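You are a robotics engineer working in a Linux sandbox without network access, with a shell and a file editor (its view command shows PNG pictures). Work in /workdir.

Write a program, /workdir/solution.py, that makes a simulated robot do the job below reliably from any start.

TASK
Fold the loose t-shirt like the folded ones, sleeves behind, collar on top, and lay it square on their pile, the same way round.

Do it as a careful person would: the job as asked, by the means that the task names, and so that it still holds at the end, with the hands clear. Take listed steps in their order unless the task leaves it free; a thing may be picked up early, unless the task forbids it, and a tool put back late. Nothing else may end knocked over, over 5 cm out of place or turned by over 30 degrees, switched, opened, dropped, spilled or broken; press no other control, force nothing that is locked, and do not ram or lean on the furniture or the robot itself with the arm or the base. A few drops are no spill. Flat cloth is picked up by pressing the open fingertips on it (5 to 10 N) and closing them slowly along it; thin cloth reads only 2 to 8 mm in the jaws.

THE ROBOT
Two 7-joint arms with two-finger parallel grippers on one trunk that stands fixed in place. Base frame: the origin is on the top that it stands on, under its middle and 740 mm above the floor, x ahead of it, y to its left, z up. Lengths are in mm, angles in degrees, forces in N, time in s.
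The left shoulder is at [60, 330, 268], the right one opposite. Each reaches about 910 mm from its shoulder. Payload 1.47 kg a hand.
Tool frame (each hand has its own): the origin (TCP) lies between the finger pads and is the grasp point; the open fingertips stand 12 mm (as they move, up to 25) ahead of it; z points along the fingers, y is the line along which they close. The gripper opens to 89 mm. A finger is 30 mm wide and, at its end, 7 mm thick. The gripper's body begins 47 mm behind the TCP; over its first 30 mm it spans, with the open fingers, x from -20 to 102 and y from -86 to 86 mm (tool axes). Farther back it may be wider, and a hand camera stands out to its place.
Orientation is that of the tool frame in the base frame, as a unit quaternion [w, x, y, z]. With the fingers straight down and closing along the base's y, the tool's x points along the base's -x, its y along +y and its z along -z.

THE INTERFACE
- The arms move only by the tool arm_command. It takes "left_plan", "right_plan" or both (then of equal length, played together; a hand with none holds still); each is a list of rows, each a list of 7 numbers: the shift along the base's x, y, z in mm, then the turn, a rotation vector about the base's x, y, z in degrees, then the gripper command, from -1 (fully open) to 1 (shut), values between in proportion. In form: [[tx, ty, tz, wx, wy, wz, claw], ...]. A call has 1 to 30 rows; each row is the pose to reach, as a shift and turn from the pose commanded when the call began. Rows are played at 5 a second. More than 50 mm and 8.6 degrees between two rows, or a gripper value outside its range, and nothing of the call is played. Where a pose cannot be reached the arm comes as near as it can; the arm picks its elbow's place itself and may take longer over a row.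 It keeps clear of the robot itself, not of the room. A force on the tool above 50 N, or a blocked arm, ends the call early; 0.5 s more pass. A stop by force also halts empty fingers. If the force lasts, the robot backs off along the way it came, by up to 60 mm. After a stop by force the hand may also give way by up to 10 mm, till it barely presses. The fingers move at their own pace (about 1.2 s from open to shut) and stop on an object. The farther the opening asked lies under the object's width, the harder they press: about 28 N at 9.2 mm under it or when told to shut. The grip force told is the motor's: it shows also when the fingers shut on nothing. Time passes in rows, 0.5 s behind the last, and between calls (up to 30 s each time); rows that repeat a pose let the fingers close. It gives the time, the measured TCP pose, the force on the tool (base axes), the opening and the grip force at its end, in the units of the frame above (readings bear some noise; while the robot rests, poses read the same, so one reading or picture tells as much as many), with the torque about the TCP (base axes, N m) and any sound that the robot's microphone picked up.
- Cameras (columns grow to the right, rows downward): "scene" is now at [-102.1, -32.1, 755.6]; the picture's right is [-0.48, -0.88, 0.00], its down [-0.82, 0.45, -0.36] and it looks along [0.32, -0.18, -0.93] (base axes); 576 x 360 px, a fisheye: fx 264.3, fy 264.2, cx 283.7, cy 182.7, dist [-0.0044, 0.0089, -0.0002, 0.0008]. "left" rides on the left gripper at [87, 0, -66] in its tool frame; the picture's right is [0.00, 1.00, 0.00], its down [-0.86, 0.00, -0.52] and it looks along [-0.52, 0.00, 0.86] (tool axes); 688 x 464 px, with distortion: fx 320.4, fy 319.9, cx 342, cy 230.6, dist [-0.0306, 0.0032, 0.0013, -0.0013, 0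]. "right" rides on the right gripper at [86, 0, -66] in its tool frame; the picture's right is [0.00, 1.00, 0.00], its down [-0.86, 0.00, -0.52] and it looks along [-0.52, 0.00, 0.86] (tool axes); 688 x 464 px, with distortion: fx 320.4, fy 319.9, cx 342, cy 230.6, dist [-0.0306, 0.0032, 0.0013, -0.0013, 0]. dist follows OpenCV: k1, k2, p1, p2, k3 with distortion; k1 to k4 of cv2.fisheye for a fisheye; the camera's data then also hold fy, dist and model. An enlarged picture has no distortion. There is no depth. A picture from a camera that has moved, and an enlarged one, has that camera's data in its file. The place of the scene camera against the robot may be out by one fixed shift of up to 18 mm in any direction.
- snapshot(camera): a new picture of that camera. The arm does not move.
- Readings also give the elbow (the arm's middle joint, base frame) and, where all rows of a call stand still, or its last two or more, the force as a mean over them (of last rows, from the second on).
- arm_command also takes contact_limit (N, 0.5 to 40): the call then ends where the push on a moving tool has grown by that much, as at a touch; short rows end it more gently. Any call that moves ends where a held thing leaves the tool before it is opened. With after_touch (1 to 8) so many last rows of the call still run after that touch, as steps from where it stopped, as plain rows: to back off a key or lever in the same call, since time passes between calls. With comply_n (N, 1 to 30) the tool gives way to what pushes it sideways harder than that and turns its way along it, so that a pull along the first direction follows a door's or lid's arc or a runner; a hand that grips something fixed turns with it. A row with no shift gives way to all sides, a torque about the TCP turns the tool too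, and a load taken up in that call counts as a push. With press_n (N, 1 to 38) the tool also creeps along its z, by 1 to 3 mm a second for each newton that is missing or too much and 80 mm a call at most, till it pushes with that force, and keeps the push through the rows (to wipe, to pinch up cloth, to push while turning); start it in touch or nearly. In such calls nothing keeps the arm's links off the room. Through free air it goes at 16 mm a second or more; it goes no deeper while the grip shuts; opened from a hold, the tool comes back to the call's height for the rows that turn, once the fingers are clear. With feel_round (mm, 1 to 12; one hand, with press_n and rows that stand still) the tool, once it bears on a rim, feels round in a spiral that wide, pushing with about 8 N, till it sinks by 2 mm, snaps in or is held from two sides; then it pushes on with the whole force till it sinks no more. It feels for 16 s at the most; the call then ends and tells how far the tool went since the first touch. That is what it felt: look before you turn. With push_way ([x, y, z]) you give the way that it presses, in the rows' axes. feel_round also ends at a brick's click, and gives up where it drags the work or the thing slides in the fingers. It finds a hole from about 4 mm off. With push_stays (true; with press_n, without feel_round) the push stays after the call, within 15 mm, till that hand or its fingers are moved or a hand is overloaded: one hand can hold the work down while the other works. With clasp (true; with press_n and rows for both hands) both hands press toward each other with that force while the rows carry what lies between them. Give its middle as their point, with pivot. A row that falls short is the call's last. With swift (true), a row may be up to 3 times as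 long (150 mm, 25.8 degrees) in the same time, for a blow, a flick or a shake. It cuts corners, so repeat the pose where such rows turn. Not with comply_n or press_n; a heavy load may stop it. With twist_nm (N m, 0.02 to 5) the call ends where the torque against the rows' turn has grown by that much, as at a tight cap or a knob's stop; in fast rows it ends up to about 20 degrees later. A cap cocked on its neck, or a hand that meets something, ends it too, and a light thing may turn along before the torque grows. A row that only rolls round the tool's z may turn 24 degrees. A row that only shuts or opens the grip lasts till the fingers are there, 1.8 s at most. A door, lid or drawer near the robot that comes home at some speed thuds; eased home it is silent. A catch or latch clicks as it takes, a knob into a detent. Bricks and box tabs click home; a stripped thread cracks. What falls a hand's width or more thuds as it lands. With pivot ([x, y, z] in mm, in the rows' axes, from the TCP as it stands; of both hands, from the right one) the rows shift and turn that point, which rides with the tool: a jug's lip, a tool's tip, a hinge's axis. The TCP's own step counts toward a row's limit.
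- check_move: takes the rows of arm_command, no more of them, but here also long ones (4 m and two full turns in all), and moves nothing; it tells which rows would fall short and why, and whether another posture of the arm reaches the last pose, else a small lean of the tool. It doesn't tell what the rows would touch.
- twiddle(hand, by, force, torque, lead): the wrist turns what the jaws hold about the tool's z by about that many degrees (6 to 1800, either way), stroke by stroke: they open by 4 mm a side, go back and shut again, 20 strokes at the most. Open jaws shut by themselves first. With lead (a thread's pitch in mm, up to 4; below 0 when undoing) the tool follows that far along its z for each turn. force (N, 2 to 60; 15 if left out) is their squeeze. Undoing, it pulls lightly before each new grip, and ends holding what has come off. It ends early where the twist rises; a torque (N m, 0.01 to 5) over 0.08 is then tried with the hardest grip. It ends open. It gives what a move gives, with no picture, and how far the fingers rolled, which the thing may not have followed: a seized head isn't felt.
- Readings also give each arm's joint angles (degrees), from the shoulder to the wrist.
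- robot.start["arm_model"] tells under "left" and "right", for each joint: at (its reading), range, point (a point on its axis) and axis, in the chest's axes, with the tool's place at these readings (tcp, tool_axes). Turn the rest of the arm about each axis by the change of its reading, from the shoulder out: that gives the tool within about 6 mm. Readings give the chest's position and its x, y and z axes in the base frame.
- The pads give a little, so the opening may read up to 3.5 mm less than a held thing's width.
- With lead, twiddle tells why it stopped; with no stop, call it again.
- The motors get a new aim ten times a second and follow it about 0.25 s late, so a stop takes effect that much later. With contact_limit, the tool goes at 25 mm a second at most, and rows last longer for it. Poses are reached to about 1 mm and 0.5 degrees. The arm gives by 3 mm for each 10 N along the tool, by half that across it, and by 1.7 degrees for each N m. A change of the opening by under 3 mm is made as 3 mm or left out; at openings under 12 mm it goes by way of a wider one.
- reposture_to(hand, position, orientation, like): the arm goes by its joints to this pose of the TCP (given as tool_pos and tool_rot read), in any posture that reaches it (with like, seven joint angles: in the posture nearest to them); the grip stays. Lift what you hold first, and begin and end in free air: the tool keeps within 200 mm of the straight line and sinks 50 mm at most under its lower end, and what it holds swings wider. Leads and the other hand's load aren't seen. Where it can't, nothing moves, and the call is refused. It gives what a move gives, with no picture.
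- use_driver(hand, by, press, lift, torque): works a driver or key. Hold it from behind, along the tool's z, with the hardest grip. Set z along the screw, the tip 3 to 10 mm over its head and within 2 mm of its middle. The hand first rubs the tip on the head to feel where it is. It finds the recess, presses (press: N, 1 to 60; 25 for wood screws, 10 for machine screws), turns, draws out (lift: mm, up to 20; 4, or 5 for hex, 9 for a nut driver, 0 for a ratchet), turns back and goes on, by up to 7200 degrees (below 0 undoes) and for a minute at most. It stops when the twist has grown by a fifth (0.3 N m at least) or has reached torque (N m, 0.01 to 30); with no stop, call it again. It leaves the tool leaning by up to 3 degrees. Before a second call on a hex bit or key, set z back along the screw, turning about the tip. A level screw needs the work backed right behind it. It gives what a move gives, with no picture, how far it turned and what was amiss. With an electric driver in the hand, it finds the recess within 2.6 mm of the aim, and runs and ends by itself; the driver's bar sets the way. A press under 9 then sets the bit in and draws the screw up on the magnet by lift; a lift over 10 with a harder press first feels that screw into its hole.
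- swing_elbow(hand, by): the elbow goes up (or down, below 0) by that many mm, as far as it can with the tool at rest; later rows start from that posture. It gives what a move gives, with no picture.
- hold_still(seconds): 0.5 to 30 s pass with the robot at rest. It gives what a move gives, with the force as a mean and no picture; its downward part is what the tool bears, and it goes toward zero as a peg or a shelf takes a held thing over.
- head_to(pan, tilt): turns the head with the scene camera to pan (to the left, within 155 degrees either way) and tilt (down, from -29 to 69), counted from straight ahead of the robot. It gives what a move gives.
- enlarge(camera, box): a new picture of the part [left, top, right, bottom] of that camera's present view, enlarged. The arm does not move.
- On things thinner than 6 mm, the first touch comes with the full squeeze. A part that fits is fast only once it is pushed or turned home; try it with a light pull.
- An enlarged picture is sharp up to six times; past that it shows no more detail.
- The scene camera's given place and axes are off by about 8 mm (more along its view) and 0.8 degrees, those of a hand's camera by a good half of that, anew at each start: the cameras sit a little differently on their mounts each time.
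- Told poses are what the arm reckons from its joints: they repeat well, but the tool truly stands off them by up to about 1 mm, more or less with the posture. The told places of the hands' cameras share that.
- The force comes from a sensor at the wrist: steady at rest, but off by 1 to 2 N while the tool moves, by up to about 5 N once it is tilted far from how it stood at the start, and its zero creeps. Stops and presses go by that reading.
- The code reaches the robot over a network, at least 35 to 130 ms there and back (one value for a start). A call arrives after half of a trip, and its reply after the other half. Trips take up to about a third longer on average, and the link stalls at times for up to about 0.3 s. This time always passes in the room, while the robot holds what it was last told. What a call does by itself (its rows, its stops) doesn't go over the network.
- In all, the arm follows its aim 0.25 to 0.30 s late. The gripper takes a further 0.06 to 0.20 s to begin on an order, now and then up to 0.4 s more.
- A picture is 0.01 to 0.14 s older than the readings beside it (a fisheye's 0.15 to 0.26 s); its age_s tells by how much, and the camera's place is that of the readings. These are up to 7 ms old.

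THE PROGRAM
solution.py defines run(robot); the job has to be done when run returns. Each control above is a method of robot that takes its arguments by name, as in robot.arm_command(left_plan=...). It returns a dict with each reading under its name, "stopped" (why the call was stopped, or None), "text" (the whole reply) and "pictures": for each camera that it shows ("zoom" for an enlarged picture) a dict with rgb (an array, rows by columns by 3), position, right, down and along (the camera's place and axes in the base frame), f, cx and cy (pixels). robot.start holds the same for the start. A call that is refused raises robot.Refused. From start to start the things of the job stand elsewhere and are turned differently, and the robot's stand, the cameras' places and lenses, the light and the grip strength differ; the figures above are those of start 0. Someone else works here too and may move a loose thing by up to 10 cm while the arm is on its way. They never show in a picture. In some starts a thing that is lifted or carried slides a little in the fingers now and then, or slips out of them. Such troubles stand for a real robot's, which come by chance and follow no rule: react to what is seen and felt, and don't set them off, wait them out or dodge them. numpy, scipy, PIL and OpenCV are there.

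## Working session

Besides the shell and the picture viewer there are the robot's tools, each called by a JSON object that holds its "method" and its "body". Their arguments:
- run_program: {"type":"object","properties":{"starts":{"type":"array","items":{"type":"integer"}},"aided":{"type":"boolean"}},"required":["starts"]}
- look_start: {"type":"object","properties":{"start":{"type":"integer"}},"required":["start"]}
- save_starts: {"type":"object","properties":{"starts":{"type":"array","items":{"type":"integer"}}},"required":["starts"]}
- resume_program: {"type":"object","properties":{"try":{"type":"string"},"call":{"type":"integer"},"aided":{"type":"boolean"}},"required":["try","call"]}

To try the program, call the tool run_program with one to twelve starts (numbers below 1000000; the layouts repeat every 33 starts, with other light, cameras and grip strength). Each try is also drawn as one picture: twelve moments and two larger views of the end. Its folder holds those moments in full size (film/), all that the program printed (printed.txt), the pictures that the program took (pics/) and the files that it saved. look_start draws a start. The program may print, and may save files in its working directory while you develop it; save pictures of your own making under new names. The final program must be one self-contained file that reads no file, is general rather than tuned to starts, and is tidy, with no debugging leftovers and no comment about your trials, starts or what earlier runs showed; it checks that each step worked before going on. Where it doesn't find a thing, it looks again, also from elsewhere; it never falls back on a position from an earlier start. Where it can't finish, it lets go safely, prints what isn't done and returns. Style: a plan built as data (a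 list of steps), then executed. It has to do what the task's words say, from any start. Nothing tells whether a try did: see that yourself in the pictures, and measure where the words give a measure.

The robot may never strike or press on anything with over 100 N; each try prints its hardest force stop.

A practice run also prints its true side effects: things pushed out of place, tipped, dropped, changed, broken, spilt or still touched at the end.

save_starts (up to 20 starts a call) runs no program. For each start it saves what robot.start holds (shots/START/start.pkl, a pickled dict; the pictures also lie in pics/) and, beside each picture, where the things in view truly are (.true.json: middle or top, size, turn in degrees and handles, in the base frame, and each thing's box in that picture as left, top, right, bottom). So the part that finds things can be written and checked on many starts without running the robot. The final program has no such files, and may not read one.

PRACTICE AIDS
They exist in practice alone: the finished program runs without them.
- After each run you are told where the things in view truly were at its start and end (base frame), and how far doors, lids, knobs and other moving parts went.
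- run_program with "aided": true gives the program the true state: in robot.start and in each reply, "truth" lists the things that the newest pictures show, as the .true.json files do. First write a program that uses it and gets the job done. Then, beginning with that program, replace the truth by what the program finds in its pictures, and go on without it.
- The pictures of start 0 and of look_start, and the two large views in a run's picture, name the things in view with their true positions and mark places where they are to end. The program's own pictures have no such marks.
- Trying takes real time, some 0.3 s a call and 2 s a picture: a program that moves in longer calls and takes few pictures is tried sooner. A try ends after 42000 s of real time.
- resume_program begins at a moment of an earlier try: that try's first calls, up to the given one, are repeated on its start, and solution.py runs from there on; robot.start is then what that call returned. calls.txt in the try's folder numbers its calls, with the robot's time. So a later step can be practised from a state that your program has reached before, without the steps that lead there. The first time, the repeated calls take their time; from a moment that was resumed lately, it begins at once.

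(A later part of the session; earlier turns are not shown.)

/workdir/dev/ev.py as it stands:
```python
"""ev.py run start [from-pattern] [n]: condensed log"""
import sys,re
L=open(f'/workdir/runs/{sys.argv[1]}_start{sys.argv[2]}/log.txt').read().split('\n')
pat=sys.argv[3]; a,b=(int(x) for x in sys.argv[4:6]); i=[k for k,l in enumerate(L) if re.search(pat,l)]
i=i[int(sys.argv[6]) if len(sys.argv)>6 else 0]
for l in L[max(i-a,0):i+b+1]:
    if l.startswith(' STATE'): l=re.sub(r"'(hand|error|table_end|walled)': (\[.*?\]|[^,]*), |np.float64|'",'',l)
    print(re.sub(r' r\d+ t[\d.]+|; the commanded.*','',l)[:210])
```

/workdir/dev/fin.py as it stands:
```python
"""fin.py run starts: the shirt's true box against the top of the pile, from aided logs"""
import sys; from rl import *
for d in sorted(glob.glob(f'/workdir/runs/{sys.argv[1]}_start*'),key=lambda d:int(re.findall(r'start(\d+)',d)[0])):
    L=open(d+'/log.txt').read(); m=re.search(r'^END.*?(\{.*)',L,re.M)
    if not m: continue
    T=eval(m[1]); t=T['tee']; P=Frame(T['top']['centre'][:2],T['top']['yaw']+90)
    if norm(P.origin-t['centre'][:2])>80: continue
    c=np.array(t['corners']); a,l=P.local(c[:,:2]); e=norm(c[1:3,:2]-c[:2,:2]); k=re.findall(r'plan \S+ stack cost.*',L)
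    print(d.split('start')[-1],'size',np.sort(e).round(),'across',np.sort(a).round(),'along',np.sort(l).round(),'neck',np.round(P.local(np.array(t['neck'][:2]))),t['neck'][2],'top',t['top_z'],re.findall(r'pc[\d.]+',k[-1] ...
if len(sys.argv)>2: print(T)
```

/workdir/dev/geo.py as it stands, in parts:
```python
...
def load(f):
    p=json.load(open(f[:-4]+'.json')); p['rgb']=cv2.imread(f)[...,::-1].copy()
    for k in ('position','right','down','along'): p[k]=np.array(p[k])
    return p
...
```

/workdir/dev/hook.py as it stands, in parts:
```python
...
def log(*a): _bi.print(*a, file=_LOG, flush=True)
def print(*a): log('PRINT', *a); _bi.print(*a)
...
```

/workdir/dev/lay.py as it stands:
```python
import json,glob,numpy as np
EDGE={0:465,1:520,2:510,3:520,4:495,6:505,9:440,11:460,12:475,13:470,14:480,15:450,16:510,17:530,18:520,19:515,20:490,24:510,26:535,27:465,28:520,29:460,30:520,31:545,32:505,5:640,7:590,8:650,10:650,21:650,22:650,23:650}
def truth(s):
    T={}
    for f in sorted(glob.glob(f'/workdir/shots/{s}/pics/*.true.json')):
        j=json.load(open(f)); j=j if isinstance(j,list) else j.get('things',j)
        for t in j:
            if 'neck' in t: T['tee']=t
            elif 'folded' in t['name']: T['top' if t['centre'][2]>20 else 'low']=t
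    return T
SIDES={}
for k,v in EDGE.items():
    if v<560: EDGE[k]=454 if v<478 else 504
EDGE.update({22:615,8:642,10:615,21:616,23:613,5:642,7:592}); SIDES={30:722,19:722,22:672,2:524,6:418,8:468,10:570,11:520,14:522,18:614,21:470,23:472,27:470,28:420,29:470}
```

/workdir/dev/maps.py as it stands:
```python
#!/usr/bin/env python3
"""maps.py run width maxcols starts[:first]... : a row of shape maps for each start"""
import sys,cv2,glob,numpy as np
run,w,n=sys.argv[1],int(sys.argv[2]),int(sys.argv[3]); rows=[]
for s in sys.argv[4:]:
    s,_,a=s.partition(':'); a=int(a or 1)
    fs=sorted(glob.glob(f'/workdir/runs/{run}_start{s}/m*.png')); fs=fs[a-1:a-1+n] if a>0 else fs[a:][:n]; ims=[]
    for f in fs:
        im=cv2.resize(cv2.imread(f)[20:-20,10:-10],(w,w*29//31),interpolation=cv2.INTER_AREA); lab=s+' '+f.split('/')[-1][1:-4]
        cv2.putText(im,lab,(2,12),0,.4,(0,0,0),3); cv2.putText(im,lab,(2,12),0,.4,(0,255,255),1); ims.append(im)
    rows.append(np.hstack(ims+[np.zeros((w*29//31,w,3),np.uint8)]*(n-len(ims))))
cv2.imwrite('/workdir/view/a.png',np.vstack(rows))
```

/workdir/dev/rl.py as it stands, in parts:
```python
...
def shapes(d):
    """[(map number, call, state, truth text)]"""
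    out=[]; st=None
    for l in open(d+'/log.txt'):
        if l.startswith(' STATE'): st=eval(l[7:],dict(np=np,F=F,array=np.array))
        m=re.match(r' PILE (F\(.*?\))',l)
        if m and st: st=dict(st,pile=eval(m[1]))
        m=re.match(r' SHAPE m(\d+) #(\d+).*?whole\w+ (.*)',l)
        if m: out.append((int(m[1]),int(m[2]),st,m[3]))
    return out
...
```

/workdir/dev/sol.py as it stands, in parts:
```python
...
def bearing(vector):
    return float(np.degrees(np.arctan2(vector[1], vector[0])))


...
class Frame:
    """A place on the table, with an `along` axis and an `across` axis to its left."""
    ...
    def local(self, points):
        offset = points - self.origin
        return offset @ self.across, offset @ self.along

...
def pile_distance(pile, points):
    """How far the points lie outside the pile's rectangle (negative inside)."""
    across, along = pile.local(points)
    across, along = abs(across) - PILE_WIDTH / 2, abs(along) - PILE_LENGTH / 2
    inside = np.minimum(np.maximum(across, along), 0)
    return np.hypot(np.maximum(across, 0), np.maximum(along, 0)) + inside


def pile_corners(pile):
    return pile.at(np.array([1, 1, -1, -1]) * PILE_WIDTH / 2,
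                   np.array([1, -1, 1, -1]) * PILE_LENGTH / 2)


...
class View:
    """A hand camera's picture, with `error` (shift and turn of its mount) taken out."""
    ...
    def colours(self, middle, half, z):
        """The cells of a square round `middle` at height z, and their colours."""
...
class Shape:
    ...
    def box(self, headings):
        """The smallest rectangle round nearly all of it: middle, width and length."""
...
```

View /workdir/view/a.png

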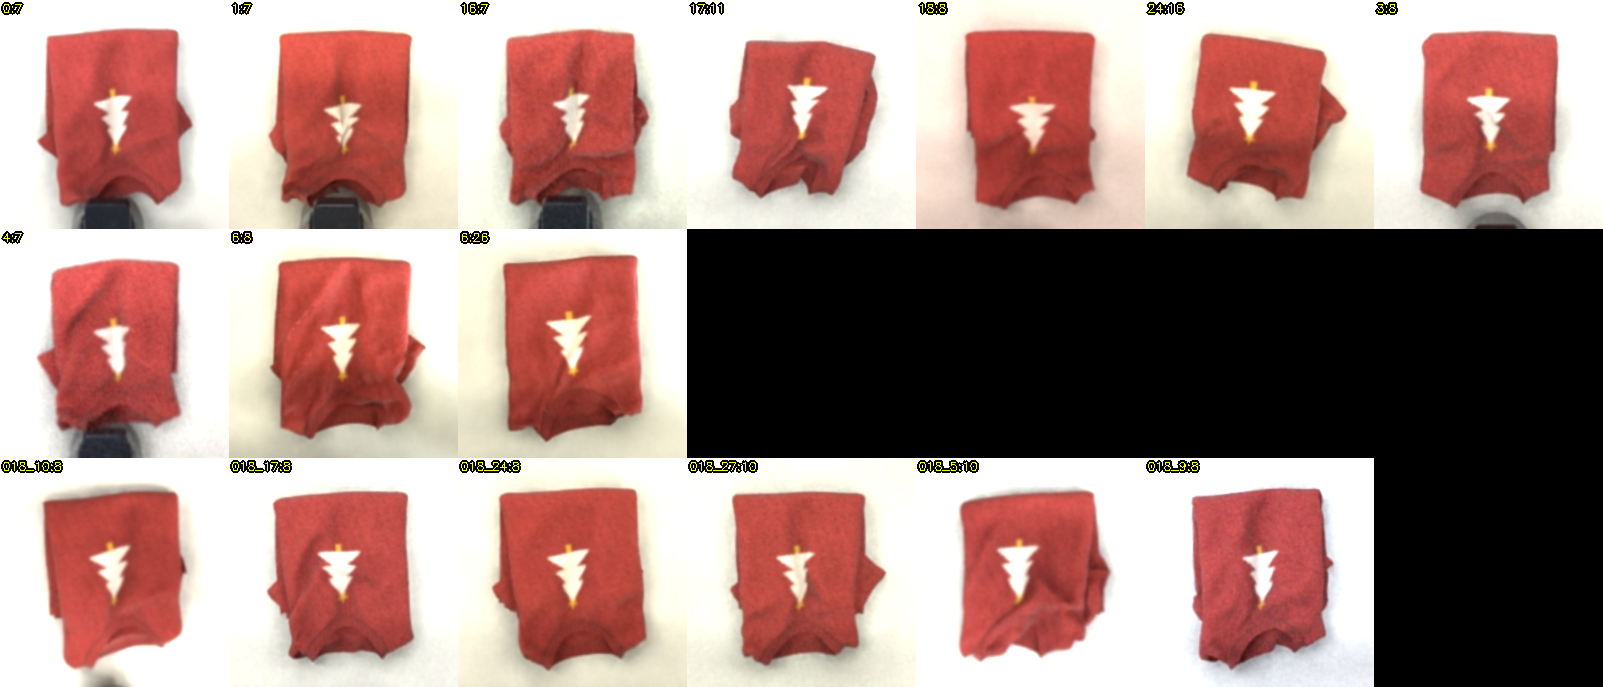

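```bash
cd /workdir/dev; cat > pkt.py <<'E'
import sys; from rl import *
run=sys.argv[1]
for it in sys.argv[2:]:
    s,m=it.split(':'); r=run
    if '_' in s: r,s=s.split('_')
    fs=sorted(glob.glob(f'/workdir/runs/{r}_start{s}/m*.pkl')); m=int(m)
    for k in (m-1,m):
        S,t=pk(fs[k-1]); 
        if k==m-1: B=Frame(np.mean(np.array(t['own_corners'])[:2,:2],0),0); B=Frame(B.origin,bearing(np.array(t['neck'][:2])-B.origin))
        c=np.array(t['own_corners']); a,l=B.local(S.points)
        print(it if k==m else '   before',' '.join('(%.0f,%.0f,%.0f)'%(*B.local(p[:2]),p[2]) for p in c),'neck (%.0f,%.0f)'%B.local(np.array(t['neck'][:2])),'across %.0f %.0f along %.0f %.0f'%(a.min(),a.max(),l.min(),l.max()),t['top_z'])
E
python3 pkt.py 017 0:7 1:7 18:8 24:16 3:8 6:26 018_17:8 018_24:8 018_27:10 018_9:8; python3 zoom.py 017 1.6 0:5 0:6 18:6 18:7 3:7 6:25 / 018_17:6 018_17:7 018_24:7 018_27:9 018_9:7 018_10:7
```

```text
   before (-45,-6,21) (45,6,13) (57,353,10) (-53,335,16) neck (0,410) across -90 96 along -11 427 35.0
0:7 (-27,55,8) (43,65,8) (109,63,9) (-93,73,1) neck (-1,-10) across -97 116 along -21 221 57.0
   before (-41,-6,27) (41,6,17) (81,323,23) (-75,328,24) neck (-0,407) across -87 98 along -16 421 32.0
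1:7 (-37,27,9) (40,40,11) (98,36,12) (-68,34,10) neck (1,-35) across -90 108 along -59 183 53.0
   before (-50,-6,21) (50,6,15) (31,350,18) (-27,350,19) neck (-0,407) across -76 112 along -16 419 38.0
18:8 (-22,110,10) (57,128,9) (106,143,14) (-58,108,8) neck (17,32) across -67 116 along 18 267 40.0
   before (-44,-2,29) (44,2,21) (45,283,16) (-61,275,20) neck (0,336) across -79 95 along -57 349 54.0
24:16 (-19,122,22) (54,129,20) (93,125,23) (-103,125,1) neck (21,22) across -107 105 along 8 228 45.0
   before (-44,-9,23) (44,9,17) (76,346,22) (-58,325,18) neck (-0,405) across -81 112 along -18 426 32.0
3:8 (-19,55,8) (34,73,9) (91,63,8) (-54,65,14) neck (24,-7) across -75 118 along -19 222 39.0
   before (-34,-10,14) (34,10,18) (30,361,16) (-35,346,23) neck (-0,414) across -90 104 along -14 429 41.0
6:26 (-34,148,9) (23,166,9) (-14,126,1) (-71,146,14) neck (-1,77) across -88 102 along 65 317 35.0
   before (-37,-5,23) (37,5,20) (40,357,14) (-66,313,17) neck (-0,412) across -95 103 along -14 428 34.0
018_17:8 (-15,141,9) (31,152,9) (110,174,13) (-54,171,10) neck (14,88) across -82 117 along 83 313 39.0
   before (-33,-8,21) (33,8,15) (58,356,11) (-75,330,25) neck (0,406) across -92 95 along -16 425 35.0
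018_24:8 (-13,143,10) (45,162,10) (112,167,21) (-69,185,1) neck (-4,77) across -93 117 along 64 312 35.0
   before (-35,-10,26) (35,10,24) (38,348,15) (-26,328,15) neck (-0,396) across -89 95 along -19 417 34.0
018_27:10 (-34,161,9) (33,181,11) (96,183,12) (-106,208,1) neck (7,102) across -111 102 along 91 329 37.0
   before (-56,-16,14) (56,16,14) (85,343,16) (-64,319,15) neck (-0,400) across -91 105 along -23 418 33.0
018_9:8 (-60,152,4) (51,190,16) (102,168,2) (-85,215,12) neck (10,104) across -92 105 along 88 330 44.0
```

View /workdir/view/a.png

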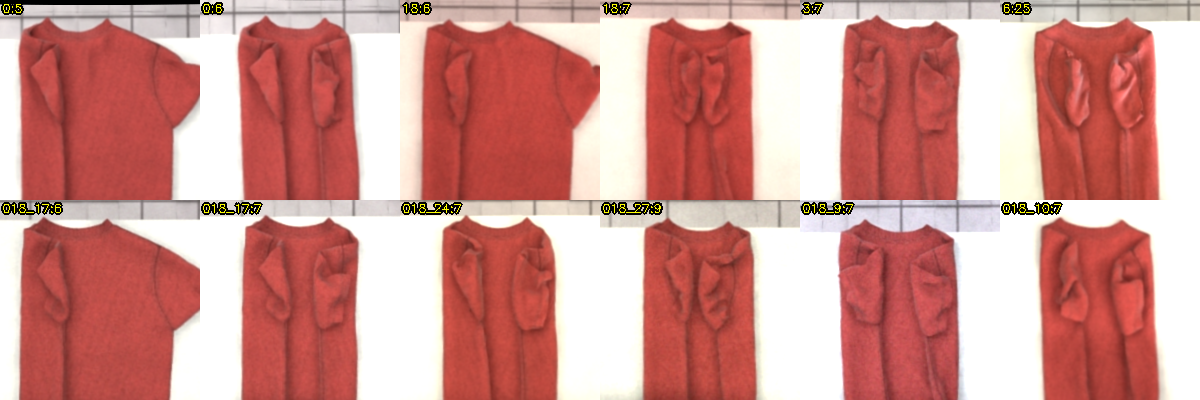

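```bash
cd /workdir/dev; grep -h "^TUNE" ../runs/017_start{0,1,3,18,6}/log.txt | cut -c1-420; grep -h "^TUNE" ../runs/018_start17/log.txt | cut -c1-420; python3 fin.py 017; python3 fin.py 018;  ls ../runs/017_start{0,1,3,18,6} ../runs/018_start{5,9,10,17,24,27} | grep -E "inspect|start" | tr '\n' ' '
```

```text
TUNE 0 {'sleeve': 27, 'hem': 10, 'grip': 32, 'across': 78, 'hgap': 50, 'apart': 3, 'land': 12, 'hz': 22, 'away': 0, 'wipe': 0, 'cacross': 76, 'capart': 2, 'cwipe': 0, 'inset': 14, 'gap': 56, 'recline': 35, 'slip': 15, 'stop': 18, 'drop': 20, 'press': 7, 'wall': ((0, 20), (0, 0), (0, -20)), 'room': ((0, 35), (25, 35), (45, 35), (25, 15), (45, 15), (25, 0))}
TUNE 1 {'sleeve': 27, 'hem': 10, 'grip': 32, 'across': 78, 'hgap': 50, 'apart': 3, 'land': 12, 'hz': 22, 'away': 0, 'wipe': 0, 'cacross': 76, 'capart': 2, 'cwipe': 0, 'inset': 14, 'gap': 56, 'recline': 0, 'slip': 15, 'stop': 18, 'drop': 20, 'press': 7, 'wall': ((0, 20), (0, 0), (0, -20)), 'room': ((25, 0), (45, 0))}
TUNE 3 {'sleeve': 27, 'hem': 10, 'grip': 32, 'across': 78, 'hgap': 50, 'apart': 3, 'land': 12, 'hz': 22, 'away': 25, 'wipe': 1, 'cacross': 76, 'capart': 2, 'cwipe': 0, 'inset': 14, 'gap': 56, 'recline': 35, 'slip': 15, 'stop': 18, 'drop': 20, 'press': 7, 'wall': ((0, 20), (0, 0), (0, -20)), 'room': ((0, 35), (25, 35), (45, 35), (25, 15), (45, 15), (25, 0))}
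TUNE 18 {'sleeve': 27, 'hem': 10, 'grip': 32, 'across': 78, 'hgap': 50, 'apart': 3, 'land': 12, 'hz': 22, 'away': 25, 'wipe': 1, 'cacross': 76, 'capart': 2, 'cwipe': 0, 'inset': 14, 'gap': 56, 'recline': 35, 'slip': 15, 'stop': 18, 'drop': 20, 'press': 7, 'wall': ((0, 20), (0, 0), (0, -20)), 'room': ((0, 35), (25, 35), (45, 35), (25, 15), (45, 15), (25, 0))}
TUNE 6 {'sleeve': 27, 'hem': 10, 'grip': 32, 'across': 78, 'hgap': 50, 'apart': 3, 'land': 12, 'hz': 22, 'away': 25, 'wipe': 1, 'cacross': 76, 'capart': 2, 'cwipe': 0, 'inset': 14, 'gap': 56, 'recline': 15, 'slip': 15, 'stop': 18, 'drop': 20, 'press': 7, 'wall': ((0, 20), (0, 0), (0, -20)), 'room': ((25, 15), (45, 15), (25, 0))}
TUNE 17 {'sleeve': 27, 'hem': 10, 'grip': 32, 'across': 78, 'hgap': 50, 'apart': 3, 'land': 26, 'hz': 22, 'away': 25, 'wipe': 1, 'cacross': 76, 'capart': 1, 'cwipe': 0, 'inset': 14, 'gap': 56, 'recline': 20, 'slip': 15, 'stop': 18, 'drop': 20, 'press': 7, 'leans': ((0, 20), (0, 0), (0, -20), (25, 20), (45, 20), (25, 0), (45, 0)), 'spinf': 4, 'spingap': 89, 'spinat': 0}
0 size [195. 222.] across [-95. -89.  94. 100.] along [-114. -109.   93.  108.] neck [ 13. 114.] 42.0 top 75.0 ['pc3.5', 'pc4.6']
1 size [183. 221.] across [-85. -81.  97.  98.] along [-120. -117.  105.  112.] neck [ 11. 116.] 42.0 top 74.0 ['pc0.8', 'pc2.1']
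3 size [202. 212.] across [-104.  -81.   95.   98.] along [-115. -113.   96.  101.] neck [  5. 109.] 43.0 top 79.0 ['pc2.0', 'pc4.6']
6 size [209. 221.] across [-101.  -87.  100.  107.] along [-114. -110.   99.  107.] neck [ 15. 116.] 42.0 top 75.0 ['pc0.8', 'pc3.4']
17 size [179. 195.] across [-93. -86.  86.  96.] along [-122. -116.   71.   80.] neck [ 7. 80.] 43.0 top 81.0 ['pc0.4', 'pc1.8']
18 size [181. 229.] across [-81. -81.  99. 103.] along [-112. -111.  117.  119.] neck [ 17. 119.] 35.0 top 75.0 ['pc0.8', 'pc2.1']
24 size [176. 194.] across [-100.  -89.   72.   87.] along [-115. -108.   78.   84.] neck [ 7. 80.] 43.0 top 83.0 ['pc0.8', 'pc0.8']
5 size [173. 222.] across [-95. -92.  76.  92.] along [-124. -122.   75.  100.] neck [-23. 100.] 43.0 top 76.0 ['pc1.6', 'pc1.6']
9 size [188. 195.] across [-90. -75.  90. 110.] along [-108. -108.   86.  118.] neck [ 15. 114.] 42.0 top 81.0 ['pc0.4', 'pc4.9']
10 size [174. 227.] across [-100.  -72.   72.  101.] along [-123. -111.   77.  103.] neck [14. 86.] 44.0 top 87.0 ['pc5.6', 'pc3.2']
17 size [179. 194.] across [-82. -68. 102. 109.] along [-112. -110.   82.  108.] neck [ 20. 106.] 47.0 top 82.0 ['pc0.4', 'pc3.4']
24 size [172. 200.] across [-85. -77.  95. 101.] along [-118. -108.   92.  101.] neck [  5. 102.] 43.0 top 75.0 ['pc0.4', 'pc2.2']
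27 size [193. 212.] across [-106.  -88.   87.   90.] along [-114. -110.   95.   97.] neck [  1. 106.] 43.0 top 75.0 ['pc3.1', 'pc4.8']
../runs/017_start0: ../runs/017_start1: ../runs/017_start18: ../runs/017_start3: ../runs/017_start6: ../runs/018_start10: m10_122_inspect.png ../runs/018_start17: m09_117_inspect.png ../runs/018_start24: m09_118_inspect.png ../runs/018_start27: m11_152_inspect.png ../runs/018_start5: m12_141_inspect.png ../runs/018_start9: m09_122_inspect.png 
```

```bash
cd /workdir/dev; cat > top.py <<'E'
"""top.py run cell items: maps at pile height, turned so that the collar is down; pile outline drawn"""
import sys; from rl import *; import sol
run=sys.argv[1]; cell=float(sys.argv[2]); rows=[[]]
for it in sys.argv[3:]:
    if it=='/': rows.append([]); continue
    s,m=it.split(':'); r=run
    if '_' in s: r,s=s.split('_')
    fs=sorted(glob.glob(f'/workdir/runs/{r}_start{s}/m*.pkl')); S,t=pk(fs[int(m)-(int(m)>0)]); V=S.view
    L=open(f'/workdir/runs/{r}_start{s}/log.txt').read(); P=eval(re.findall(r' PILE (F\(.*?\))',L)[-1]) if int(m)>0 else S.box(range(90,271))[0]
    sol.CELL=cell; c,col=V.colours(P.origin,150,55); sol.CELL=2
    red=np.median(col[...,0][col[...,0]>1.6*col[...,1]]); im=np.clip(col[::-1,::-1,::-1]*185/red,0,255).astype(np.uint8).copy()
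    q=((c[-1,-1]-pile_corners(P)[[0,1,3,2]])/cell)[:,::-1].astype(np.int32); cv2.polylines(im,[q],1,(0,255,0),1)
    cv2.putText(im,it,(2,12),0,.4,(0,0,0),3); cv2.putText(im,it,(2,12),0,.4,(0,255,255),1); rows[-1].append(im)
n=max(map(len,rows)); cv2.imwrite('/workdir/view/a.png',np.vstack([np.hstack(r+[r[0]*0]*(n-len(r))) for r in rows]))
E
python3 top.py 018 0.8 17:9 24:9 9:9 / 27:11 5:12 10:10
```

```text
(no output)
```

View /workdir/view/a.png

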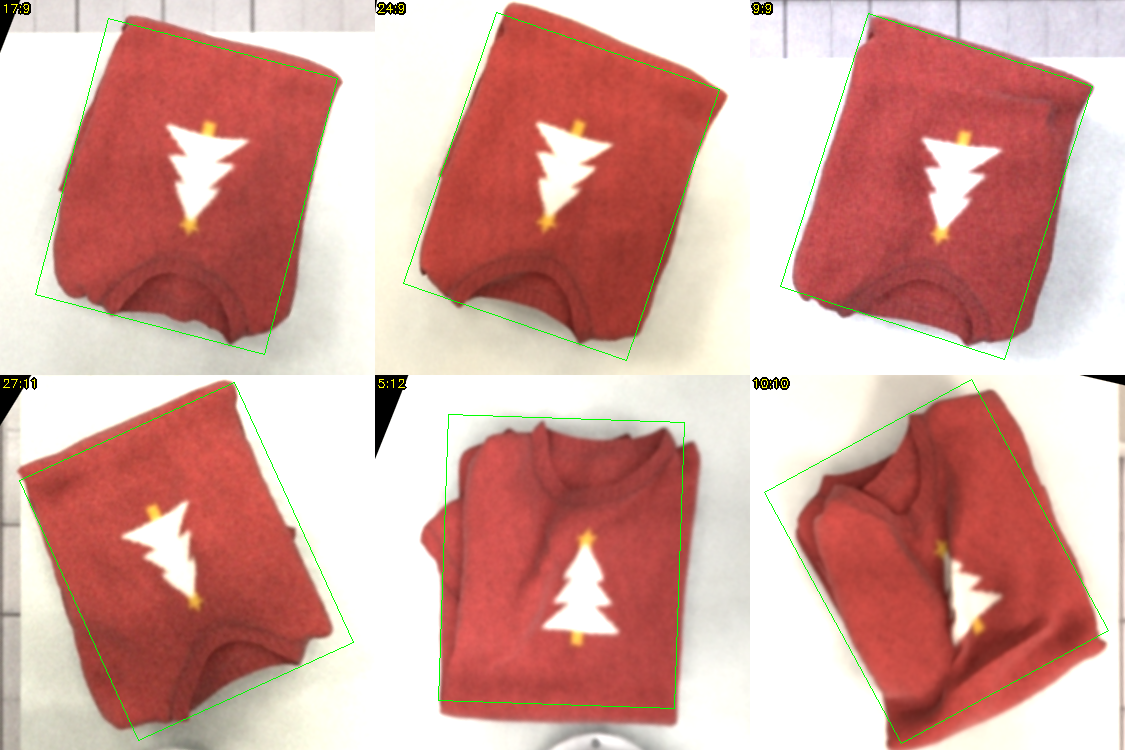

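```bash
cd /workdir; python3 dev/ev.py 018 7 "STEP fold the shoulders" 1 14; echo; python3 dev/ev.py 018 15 "PRINT" 5 1;  echo; python3 dev/ev.py 018 27 "PRINT" 5 3; python3 dev/ev.py 018 27 "PRINT" 5 0 1; echo; python3 dev/ev.py 018 5 "PRINT" 4 2; grep -h "STOP" runs/01[678]*/log.txt | sed 's/.*STOP//' | cut -c1-60 | sed 's/[0-9]\+/N/g' | sort | uniq -c
```

```text
 STATE {pile: F(270.1,-360.1,18.2), ahead: [], behind: [F(106.9,-539.7,-1.1), F(321.5,-520.6,16.3)], site: F(84.0,0.0,0.0), body: F(72.9,10.8,0.0), print_to_fold: None}
STEP fold the shoulders to the hem #97 t244.2 real1670
 plan _run_code fold_half cost 7.2 l:pc3.0,swnan,k[462, 84, 131, 91, 0, -4] r:pc3.0,swnan,k[464, -72, 131, -89, 0, 4]
  #98 repo r[464,-73,156] F[-0.2,0.2,0.4] g88.8 q[-72,-38,93,121,47,64,88] 
  #99 repo l[462,85,156] F[-0.3,0.5,0.5] g31.6 q[35,4,-5,126,5,49,117] 
  #100 arm_ l[462,86,156] F[-0.1,0.1,0.0] g49.6 q[35,4,-6,126,5,49,117] r[464,-73,155] F[-0.2,0.5,0.0] g50.1 q[-72,-38,93,121,47,64,88] 
  #101 arm_ l[462,86,28] F[-0.1,-0.2,1.7] g49.6 q[29,19,2,130,6,28,116] r[464,-74,28] F[-1.0,0.6,3.3] g50.4 q[-85,-46,114,124,63,52,79] 
  #102 arm_ l[462,86,27] F[-0.7,0.7,4.9] g50.1 q[29,19,2,130,6,28,116] r[464,-74,27] F[-1.1,0.2,6.0] g50.4 q[-86,-46,114,124,63,52,79] 
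  #103 arm_ l[464,84,28] F[-0.2,-0.5,7.0] g4.5 q[29,19,2,130,6,29,115] r[466,-73,29] F[-0.1,0.5,8.2] g3.6 q[-85,-46,114,124,63,52,79] 
  #104 arm_ l[73,86,68] F[0.0,0.1,-0.2] g19.6 q[62,-35,35,175,34,36,155] r[76,-80,48] F[-0.2,0.4,-0.1] g19.6 q[-91,23,175,176,-2,24,176] 
PRINT Setback while trying to fold the shoulders to the hem: a hand fell short of its aim.
  #105 arm_ l[73,86,197] F[0.0,-0.1,0.0] g44.5 q[60,-56,24,162,22,69,157] r[79,-80,160] F[-0.2,0.5,-0.2] g44.5 q[-91,47,175,167,-2,56,176] 
PRINT Setback while letting go: a hand fell short of its aim.
STEP fold the shoulders to the hem #105 t265.6 real1845
 plan shape look cost 1.3 r:pc0.0,swnan,k[246, 0, 446, 0, 19, 0]
  #106 repo l[340,420,325] F[0.1,-0.2,0.1] g44.5 q[47,-54,-39,130,-31,96,18] 

 STATE {pile: F(170.4,522.2,-161.6), ahead: [F(208.4,534.8,-161.6), F(274.6,335.6,-161.6)], behind: [], site: F(55.0,0.0,0.0), body: None, print_to_fold: None}
STEP make room to fold #41 t110.5 real1007
 plan clear_site slide_pile cost 21.8 l:pc5.2,swnan,k[24, 505, 172, 198, 19, 6]
  #42 repo l[16,502,195] F[0.1,0.1,0.3] g88.8 q[3,75,-147,163,42,107,32] 
  #43 arm_ l[16,502,73] F[-0.3,0.2,0.8] g88.8 q[-12,109,-108,174,79,130,15] 
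PRINT Setback while trying to make room to fold: a hand fell short of its aim.
  #44 arm_ l[16,502,196] F[0.3,0.1,0.1] g88.8 q[-22,93,-139,160,48,128,12] r[340,-420,325] F[0.1,-0.1,-0.1] g45.2 q[-29,-37,8,133,5,84,-23] 

  #48 arm_ l[270,-40,29] F[-0.3,1.4,5.4] g45.6 q[-17,57,79,132,-70,61,27] r[350,-432,28] F[0.2,0.1,-0.2] g44.3 q[-120,53,90,156,-73,57,110] 
  #49 arm_ r[349,-433,25] F[0.2,-0.1,-0.3] g44.3 q[-119,53,89,156,-74,56,110] 
  #50 arm_ r[349,-433,24] F[-0.3,0.3,2.2] g44.3 q[-119,53,88,156,-74,56,111] 
  #51 arm_ r[350,-433,23] F[-2.3,0.2,8.3] g45.3 q[-119,53,88,155,-74,56,111] 
  #52 arm_ l[268,-41,31] F[0.2,0.3,2.7] g6.5 q[-17,57,79,133,-70,60,27] r[350,-433,25] F[0.4,0.2,-0.2] g3.1 q[-119,53,89,155,-73,56,111] STOP stopped in row 1 (right hand): the held thing left the tool
PRINT Setback while trying to spread the shirt out face down: stopped in row 1 (right hand): the held thing left the tool
  #53 arm_ l[268,-41,31] F[-0.1,0.2,2.7] g6.5 q[-17,57,79,133,-70,60,27] r[350,-433,25] F[0.4,0.1,-0.3] g3.1 q[-119,53,89,155,-73,56,111] 
  #54 arm_ l[268,-40,196] F[-0.3,0.3,0.0] g45.3 q[-28,52,105,126,-50,78,19] r[350,-433,198] F[0.4,0.2,-0.3] g45.0 q[-131,60,125,147,-46,81,102] 
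STEP spread the shirt out face down #54 t126.5 real895
  #62 arm_ l[258,-39,29] F[0.0,1.2,4.0] g45.3 q[-17,57,80,134,-71,61,29] r[351,-431,27] F[0.2,0.1,-0.4] g45.0 q[-119,54,89,155,-74,57,111] 
  #63 arm_ l[258,-39,28] F[-0.8,1.0,6.3] g45.6 q[-17,57,79,134,-71,60,29] r[351,-432,25] F[0.3,0.1,-0.4] g44.3 q[-119,54,89,155,-74,57,111] 
  #64 arm_ r[352,-432,24] F[-0.5,0.5,2.7] g45.0 q[-118,54,88,155,-74,57,111] 
  #65 arm_ r[352,-432,23] F[-2.2,0.6,8.1] g45.3 q[-118,54,88,155,-74,57,111] 
  #66 arm_ l[257,-41,31] F[0.5,0.7,2.8] g5.9 q[-17,57,80,134,-70,60,28] r[352,-431,25] F[0.3,0.1,-0.4] g3.1 q[-118,54,89,155,-74,57,111] STOP stopped in row 1 (right hand): the held thing left the tool
PRINT Setback while trying to spread the shirt out face down: stopped in row 1 (right hand): the held thing left the tool

  #98 arm_ l[479,106,26] F[-0.6,-0.1,4.7] g50.0 q[27,20,0,130,7,28,118] r[498,-52,27] F[0.0,-0.3,4.7] g50.3 q[30,26,1,119,6,34,110] 
  #99 arm_ l[480,105,29] F[-1.8,-0.9,8.9] g5.3 q[27,20,0,130,7,28,118] r[498,-51,29] F[-0.5,-0.1,7.3] g6.5 q[30,26,1,119,6,34,109] 
  #100 arm_ l[503,113,99] F[0.0,0.0,-0.9] g4.4 q[26,13,-1,124,6,41,118] r[522,-53,99] F[0.7,-0.2,-0.3] g0.0 q[30,21,0,112,5,45,109] STOP stopped in row 4 (right hand): the held thing left the tool
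  #101 arm_ l[500,111,38] F[0.4,0.1,0.7] g4.4 q[26,20,-1,126,7,32,116] r[518,-52,37] F[0.2,-0.1,0.0] g0.0 q[30,27,0,115,6,36,109] 
PRINT Setback while trying to fold the shoulders to the hem: stopped in row 4 (right hand): the held thing left the tool
  #102 arm_ l[500,110,38] F[0.5,0.2,0.9] g4.4 q[26,21,-1,126,7,32,116] 
  #103 arm_ l[499,110,197] F[-0.1,0.4,-0.3] g44.4 q[27,4,-2,118,4,56,120] r[518,-52,197] F[0.0,0.2,0.7] g45.2 q[30,13,-1,107,4,59,111] 
      1  stopped in row N (left hand): the arm was blocked (arm near
      1  stopped in row N (left hand): the arm was blocked; the comm
      7  stopped in row N (left hand): the force on the tool change
      2  stopped in row N (left hand): the force on the tool changed
      1  stopped in row N (right hand): the arm was blocked (upper 
      1  stopped in row N (right hand): the arm was blocked (upper a
      8  stopped in row N (right hand): the force on the tool chang
      6  stopped in row N (right hand): the held thing left the tool
```

```bash
cd /workdir; python3 dev/maps.py 018 200 8 30:2 30:10 30:18 4:1 11:1 27:1 17:1; python3 - <<'E'
import sys; sys.path.insert(0,'/workdir/dev')
from lay import *; from sol import *
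for s in sorted(EDGE):
    T=truth(s); P=Frame(T['top']['centre'][:2],T['top']['yaw']+90); c=np.array(T['tee']['corners'])[:,:2]; y=np.sign(P.origin[1])
    print(s,P.origin,round(P.heading),'heap',T['tee']['centre'][:2],'ymax %.0f'%(c[:,1]*y).max(),'gap %.0f'%pile_distance(P,c).min(),'fwd %.0f'%pile_distance(Frame((340,P.origin[1]),P.heading),c).min(),'berth %.0f'%pile_distance(Frame((340,360*y),0),c).min(), EDGE[s])
E
```

```text
0 [274. 341.] -167 heap [293.0, -61.0] ymax 24 gap 211 fwd 216 berth 242 454
1 [321. 390.] 170 heap [230.0, 82.0] ymax 191 gap 133 fwd 140 berth 106 504
2 [253. 151.] -169 heap [266.0, -118.0] ymax -23 gap 85 fwd 69 berth 288 504
3 [198. 157.] -171 heap [315.0, -132.0] ymax -46 gap 115 fwd 106 berth 312 504
4 [279. 409.] 175 heap [310.0, 123.0] ymax 246 gap 70 fwd 75 berth 20 504
5 [ 275. -282.] -3 heap [197.0, 46.0] ymax 41 gap 142 fwd 156 berth 236 642
6 [190. 120.] -180 heap [303.0, -178.0] ymax -55 gap 80 fwd 80 berth 320 504
7 [ 106. -542.] -1 heap [167.0, -159.0] ymax 272 gap 179 fwd 174 berth -6 592
8 [ 221. -165.] 2 heap [200.0, 95.0] ymax 7 gap 61 fwd 65 berth 258 642
9 [166. 545.] 157 heap [182.0, 151.0] ymax 237 gap 176 fwd 230 berth 28 454
10 [ 285. -226.] 23 heap [218.0, 79.0] ymax 10 gap 91 fwd 113 berth 256 615
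11 [271. 268.] -167 heap [168.0, -120.0] ymax -34 gap 188 fwd 187 berth 300 454
12 [167. 511.] 171 heap [262.0, 116.0] ymax 206 gap 198 fwd 212 berth 60 454
13 [185. 550.] 160 heap [174.0, 118.0] ymax 213 gap 229 fwd 274 berth 72 454
14 [259. 145.] 176 heap [330.0, -102.0] ymax 19 gap 30 fwd 36 berth 246 504
15 [169. 523.] -162 heap [274.0, 198.0] ymax 321 gap 113 fwd 88 berth 8 454
16 [321. 382.] -176 heap [217.0, 62.0] ymax 156 gap 126 fwd 125 berth 110 504
17 [318. 222.] 161 heap [239.0, -104.0] ymax -7 gap 140 fwd 147 berth 272 504
18 [275. 258.] 152 heap [225.0, 26.0] ymax 136 gap 43 fwd 73 berth 152 504
19 [252. 482.] 175 heap [249.0, 126.0] ymax 250 gap 141 fwd 149 berth 33 504
20 [212. 513.] 167 heap [241.0, 128.0] ymax 224 gap 196 fwd 216 berth 66 504
21 [ 217. -117.] 27 heap [169.0, 118.0] ymax -28 gap 30 fwd 77 berth 311 616
22 [ 273. -402.] -13 heap [229.0, -42.0] ymax 145 gap 165 fwd 150 berth 120 615
23 [ 219. -143.] 16 heap [177.0, 96.0] ymax 18 gap 17 fwd 51 berth 248 613
24 [300. 341.] 158 heap [303.0, 35.0] ymax 139 gap 107 fwd 112 berth 127 504
26 [295. 279.] 179 heap [221.0, -115.0] ymax -31 gap 218 fwd 219 berth 298 504
27 [266. 210.] -160 heap [245.0, -201.0] ymax -115 gap 203 fwd 205 berth 384 454
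28 [233.  68.] 165 heap [331.0, -175.0] ymax -90 gap 60 fwd 48 berth 356 504
29 [216. 169.] -172 heap [256.0, -93.0] ymax 13 gap 54 fwd 81 berth 258 454
30 [281. 512.] -146 heap [338.0, 103.0] ymax 190 gap 192 fwd 201 berth 76 504
31 [237. 141.] 171 heap [332.0, -146.0] ymax -30 gap 70 fwd 86 berth 296 504
32 [265. 154.] 160 heap [225.0, -159.0] ymax -36 gap 117 fwd 142 berth 307 504
```

View /workdir/view/a.png

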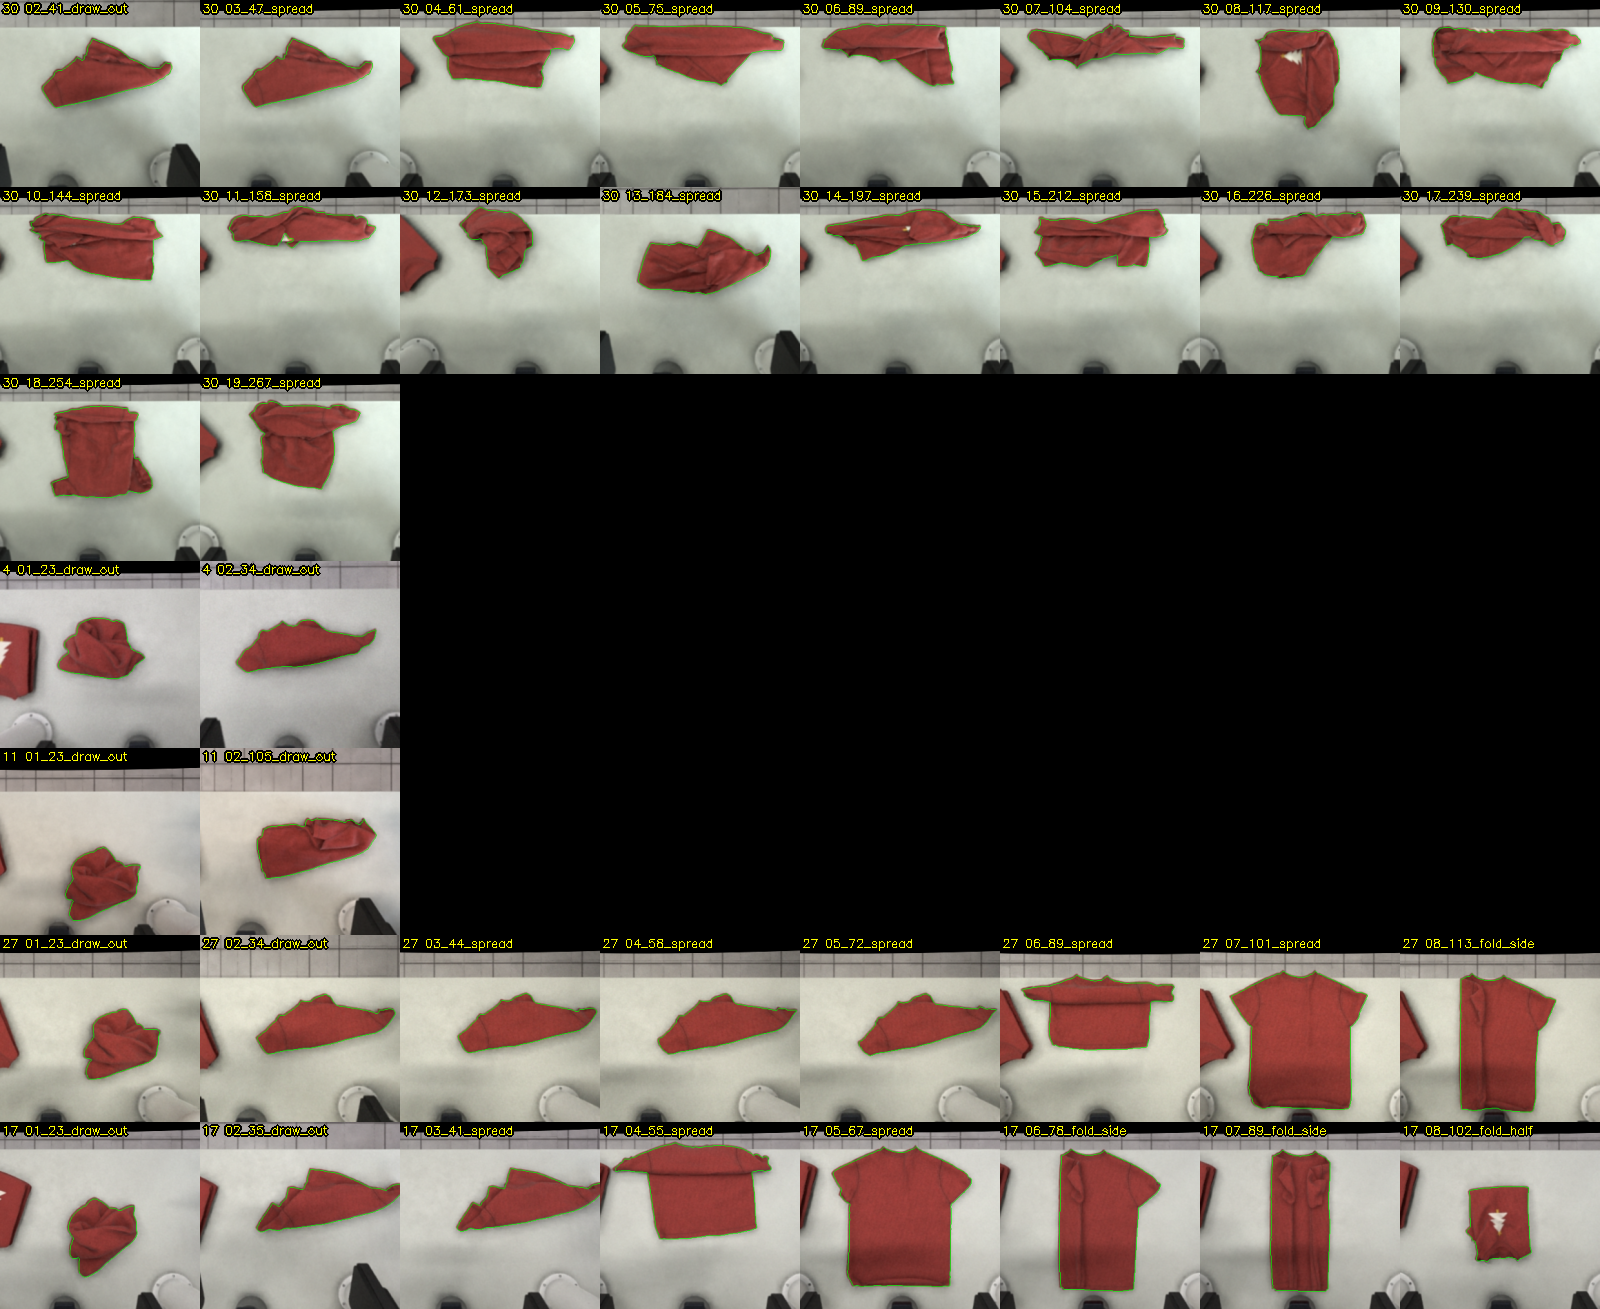

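```bash
cd /workdir/dev; cat > seq.py <<'E'
"""seq.py run width ncols starts[:first[:last]]: maps with true hem corners (blue), sleeve tips (yellow), neck (white)"""
import sys; from rl import *; import sol
run,w,n=sys.argv[1],int(sys.argv[2]),int(sys.argv[3]); rows=[]
for it in sys.argv[4:]:
    s,a,b=(it.split(':')+['',''])[:3]; r=run
    if '_' in s: r,s=s.split('_')
    fs=sorted(glob.glob(f'/workdir/runs/{r}_start{s}/m*.pkl')); a=int(a or 1); fs=fs[a-1 if a>0 else a:int(b) if b else None]; ims=[]
    for f in fs:
        v,p,end,z0,t=pickle.load(open(f,'rb')); V=View(v['picture']); vars(V).update(v)
        mid=np.array([310.,0]); sol.CELL=760/w; c,col=V.colours(mid,380,z0); k=sol.CELL; sol.CELL=2
        im=np.clip(col*200/max(np.percentile(col,85),30),0,255).astype(np.uint8)[::-1,::-1,::-1].copy()
        if t:
            for p,colr in zip([*t['own_corners'],t['neck']],[(255,80,0)]*2+[(0,255,255)]*2+[(255,255,255)]):
                q=((c[-1,-1]-p[:2])/k)[::-1].astype(int); cv2.circle(im,tuple(map(int,q)),3,colr,-1 if p[2]<12 else 1)
        im=im[int(90/k):int(660/k),:w]; lab=s+' '+glob.glob(f[:-4]+'_*.png')[0].split('/')[-1][1:-4]
        cv2.putText(im,lab,(2,12),0,.4,(0,0,0),3); cv2.putText(im,lab,(2,12),0,.4,(0,255,255),1); ims.append(im)
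    for i in range(0,len(ims),n): rows.append(np.hstack((ims[i:i+n]+[ims[0]*0]*n)[:n]))
cv2.imwrite('/workdir/view/a.png',np.vstack(rows))
E
python3 seq.py 018 300 6 30:3 11:1; python3 ev.py 018 30 "STEP spread" 0 20 | sed 's/ q\[[^]]*\]//g' | tail -14
```

```text
  #50 arm_ l[313,43,158] F[0.0,-0.2,-0.1] g45.3 r[386,-324,157] F[0.4,0.3,0.1] g44.4 
  #51 arm_ l[314,43,30] F[-0.3,0.4,5.7] g46.0 r[386,-324,28] F[0.4,0.1,-0.1] g44.4 
  #52 arm_ r[386,-323,25] F[0.3,0.0,2.3] g44.9 
  #53 arm_ r[386,-323,25] F[-1.0,0.4,8.2] g45.3 
  #54 arm_ l[314,42,31] F[-1.3,0.1,7.9] g6.0 r[386,-324,26] F[-3.8,-0.8,15.5] g3.9 
  #55 arm_ l[380,155,380] F[0.2,-0.2,-0.5] g5.3 r[379,-185,380] F[0.2,0.3,-0.2] g3.9 
  #56 arm_ l[380,194,382] F[0.1,-3.6,-0.3] g5.3 r[380,-224,380] F[0.1,3.4,-0.1] g3.9 STOP stopped in row 11 (right hand): the force on the tool changed
  #57 arm_ l[450,192,178] F[0.1,-0.4,0.1] g32.4 r[450,-222,180] F[0.1,0.1,0.0] g32.4 
 plan shape look cost 1.1 l:pc0.0,swnan,k[246, -15, 446, 0, 19, 0]
  #58 repo r[340,-420,325] F[0.3,0.2,0.0] g32.4 
  #59 repo l[238,-15,470] F[-0.1,-0.3,0.0] g32.4 
  #60 arm_ l[238,-15,469] F[-0.1,-0.3,0.2] g88.8 
 SHAPE m4 #61 mid[426.7  12.6] area58888 upFalse wholeTrue ([[324, -106, 2], [357, 157, 2], [448, 160, 19], [458, -185, 2]], [506.0, 41.0, 1.0], 0.4, 44.0)
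 plan _run_code spread cost 1.5 l:pc0.0,swnan,k[467, 202, 132, 90, 0, 0] r:pc0.0,swnan,k[335, -86, 132, 0, 0, 0]
```

View /workdir/view/a.png

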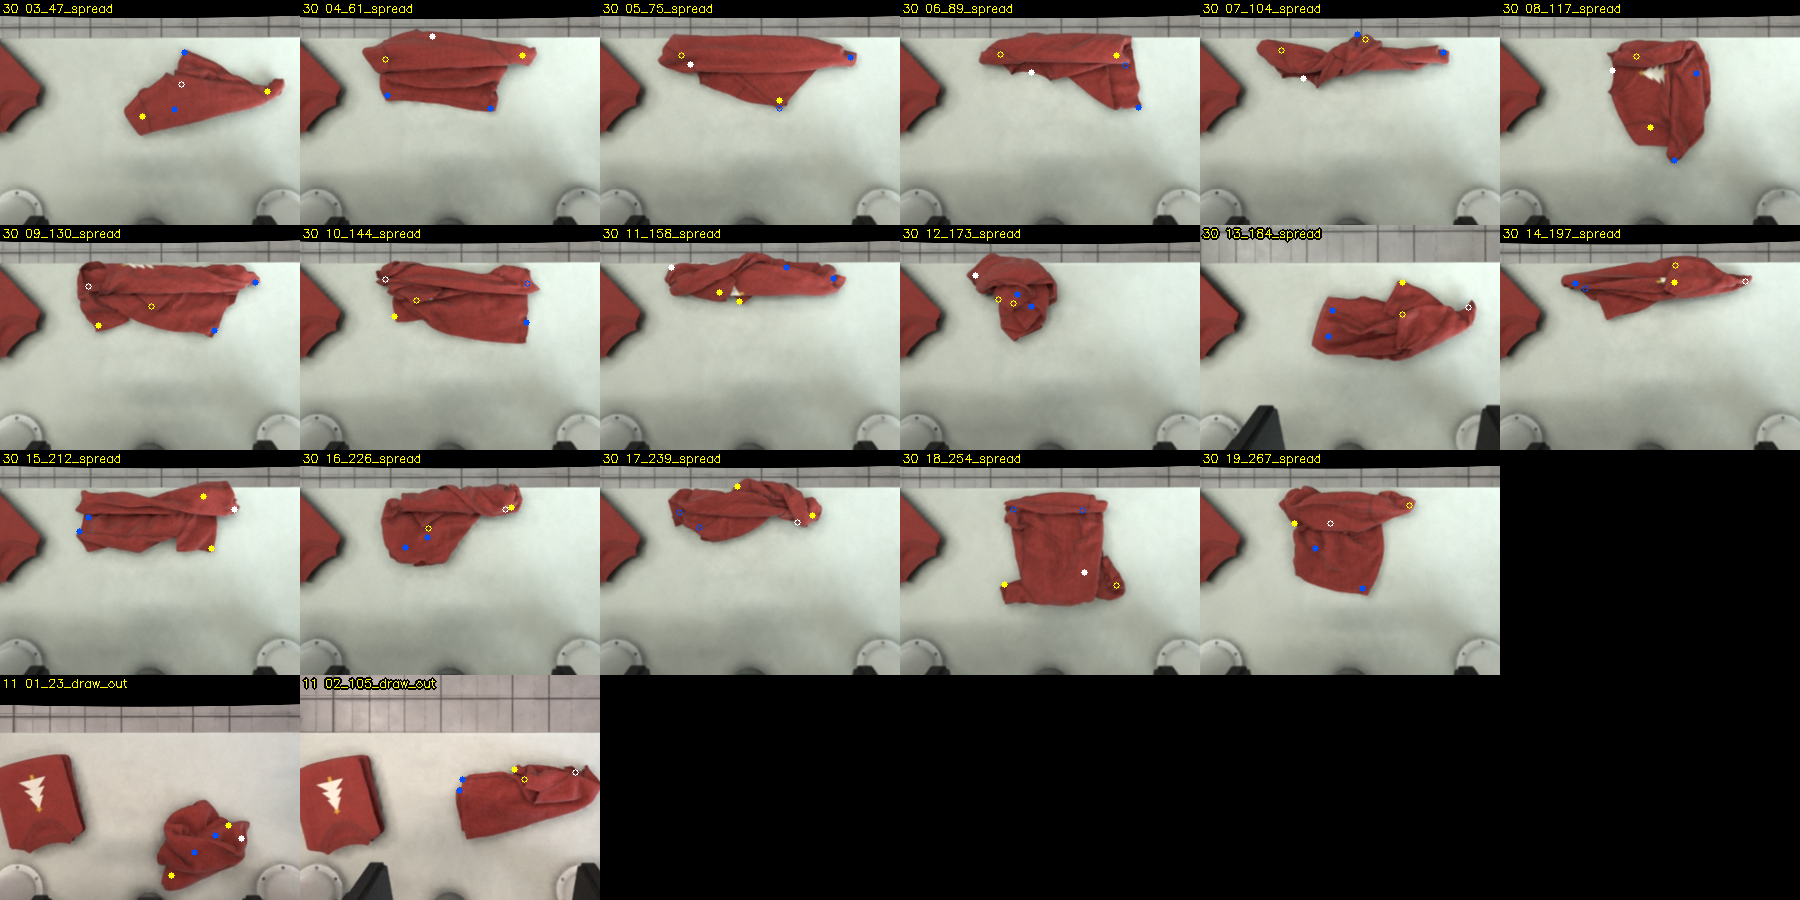

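```bash
cd /workdir/dev; python3 seq.py 017 225 8 5:3:18 6:9:24 17:3:9 24:3:14
```

```text
(no output)
```

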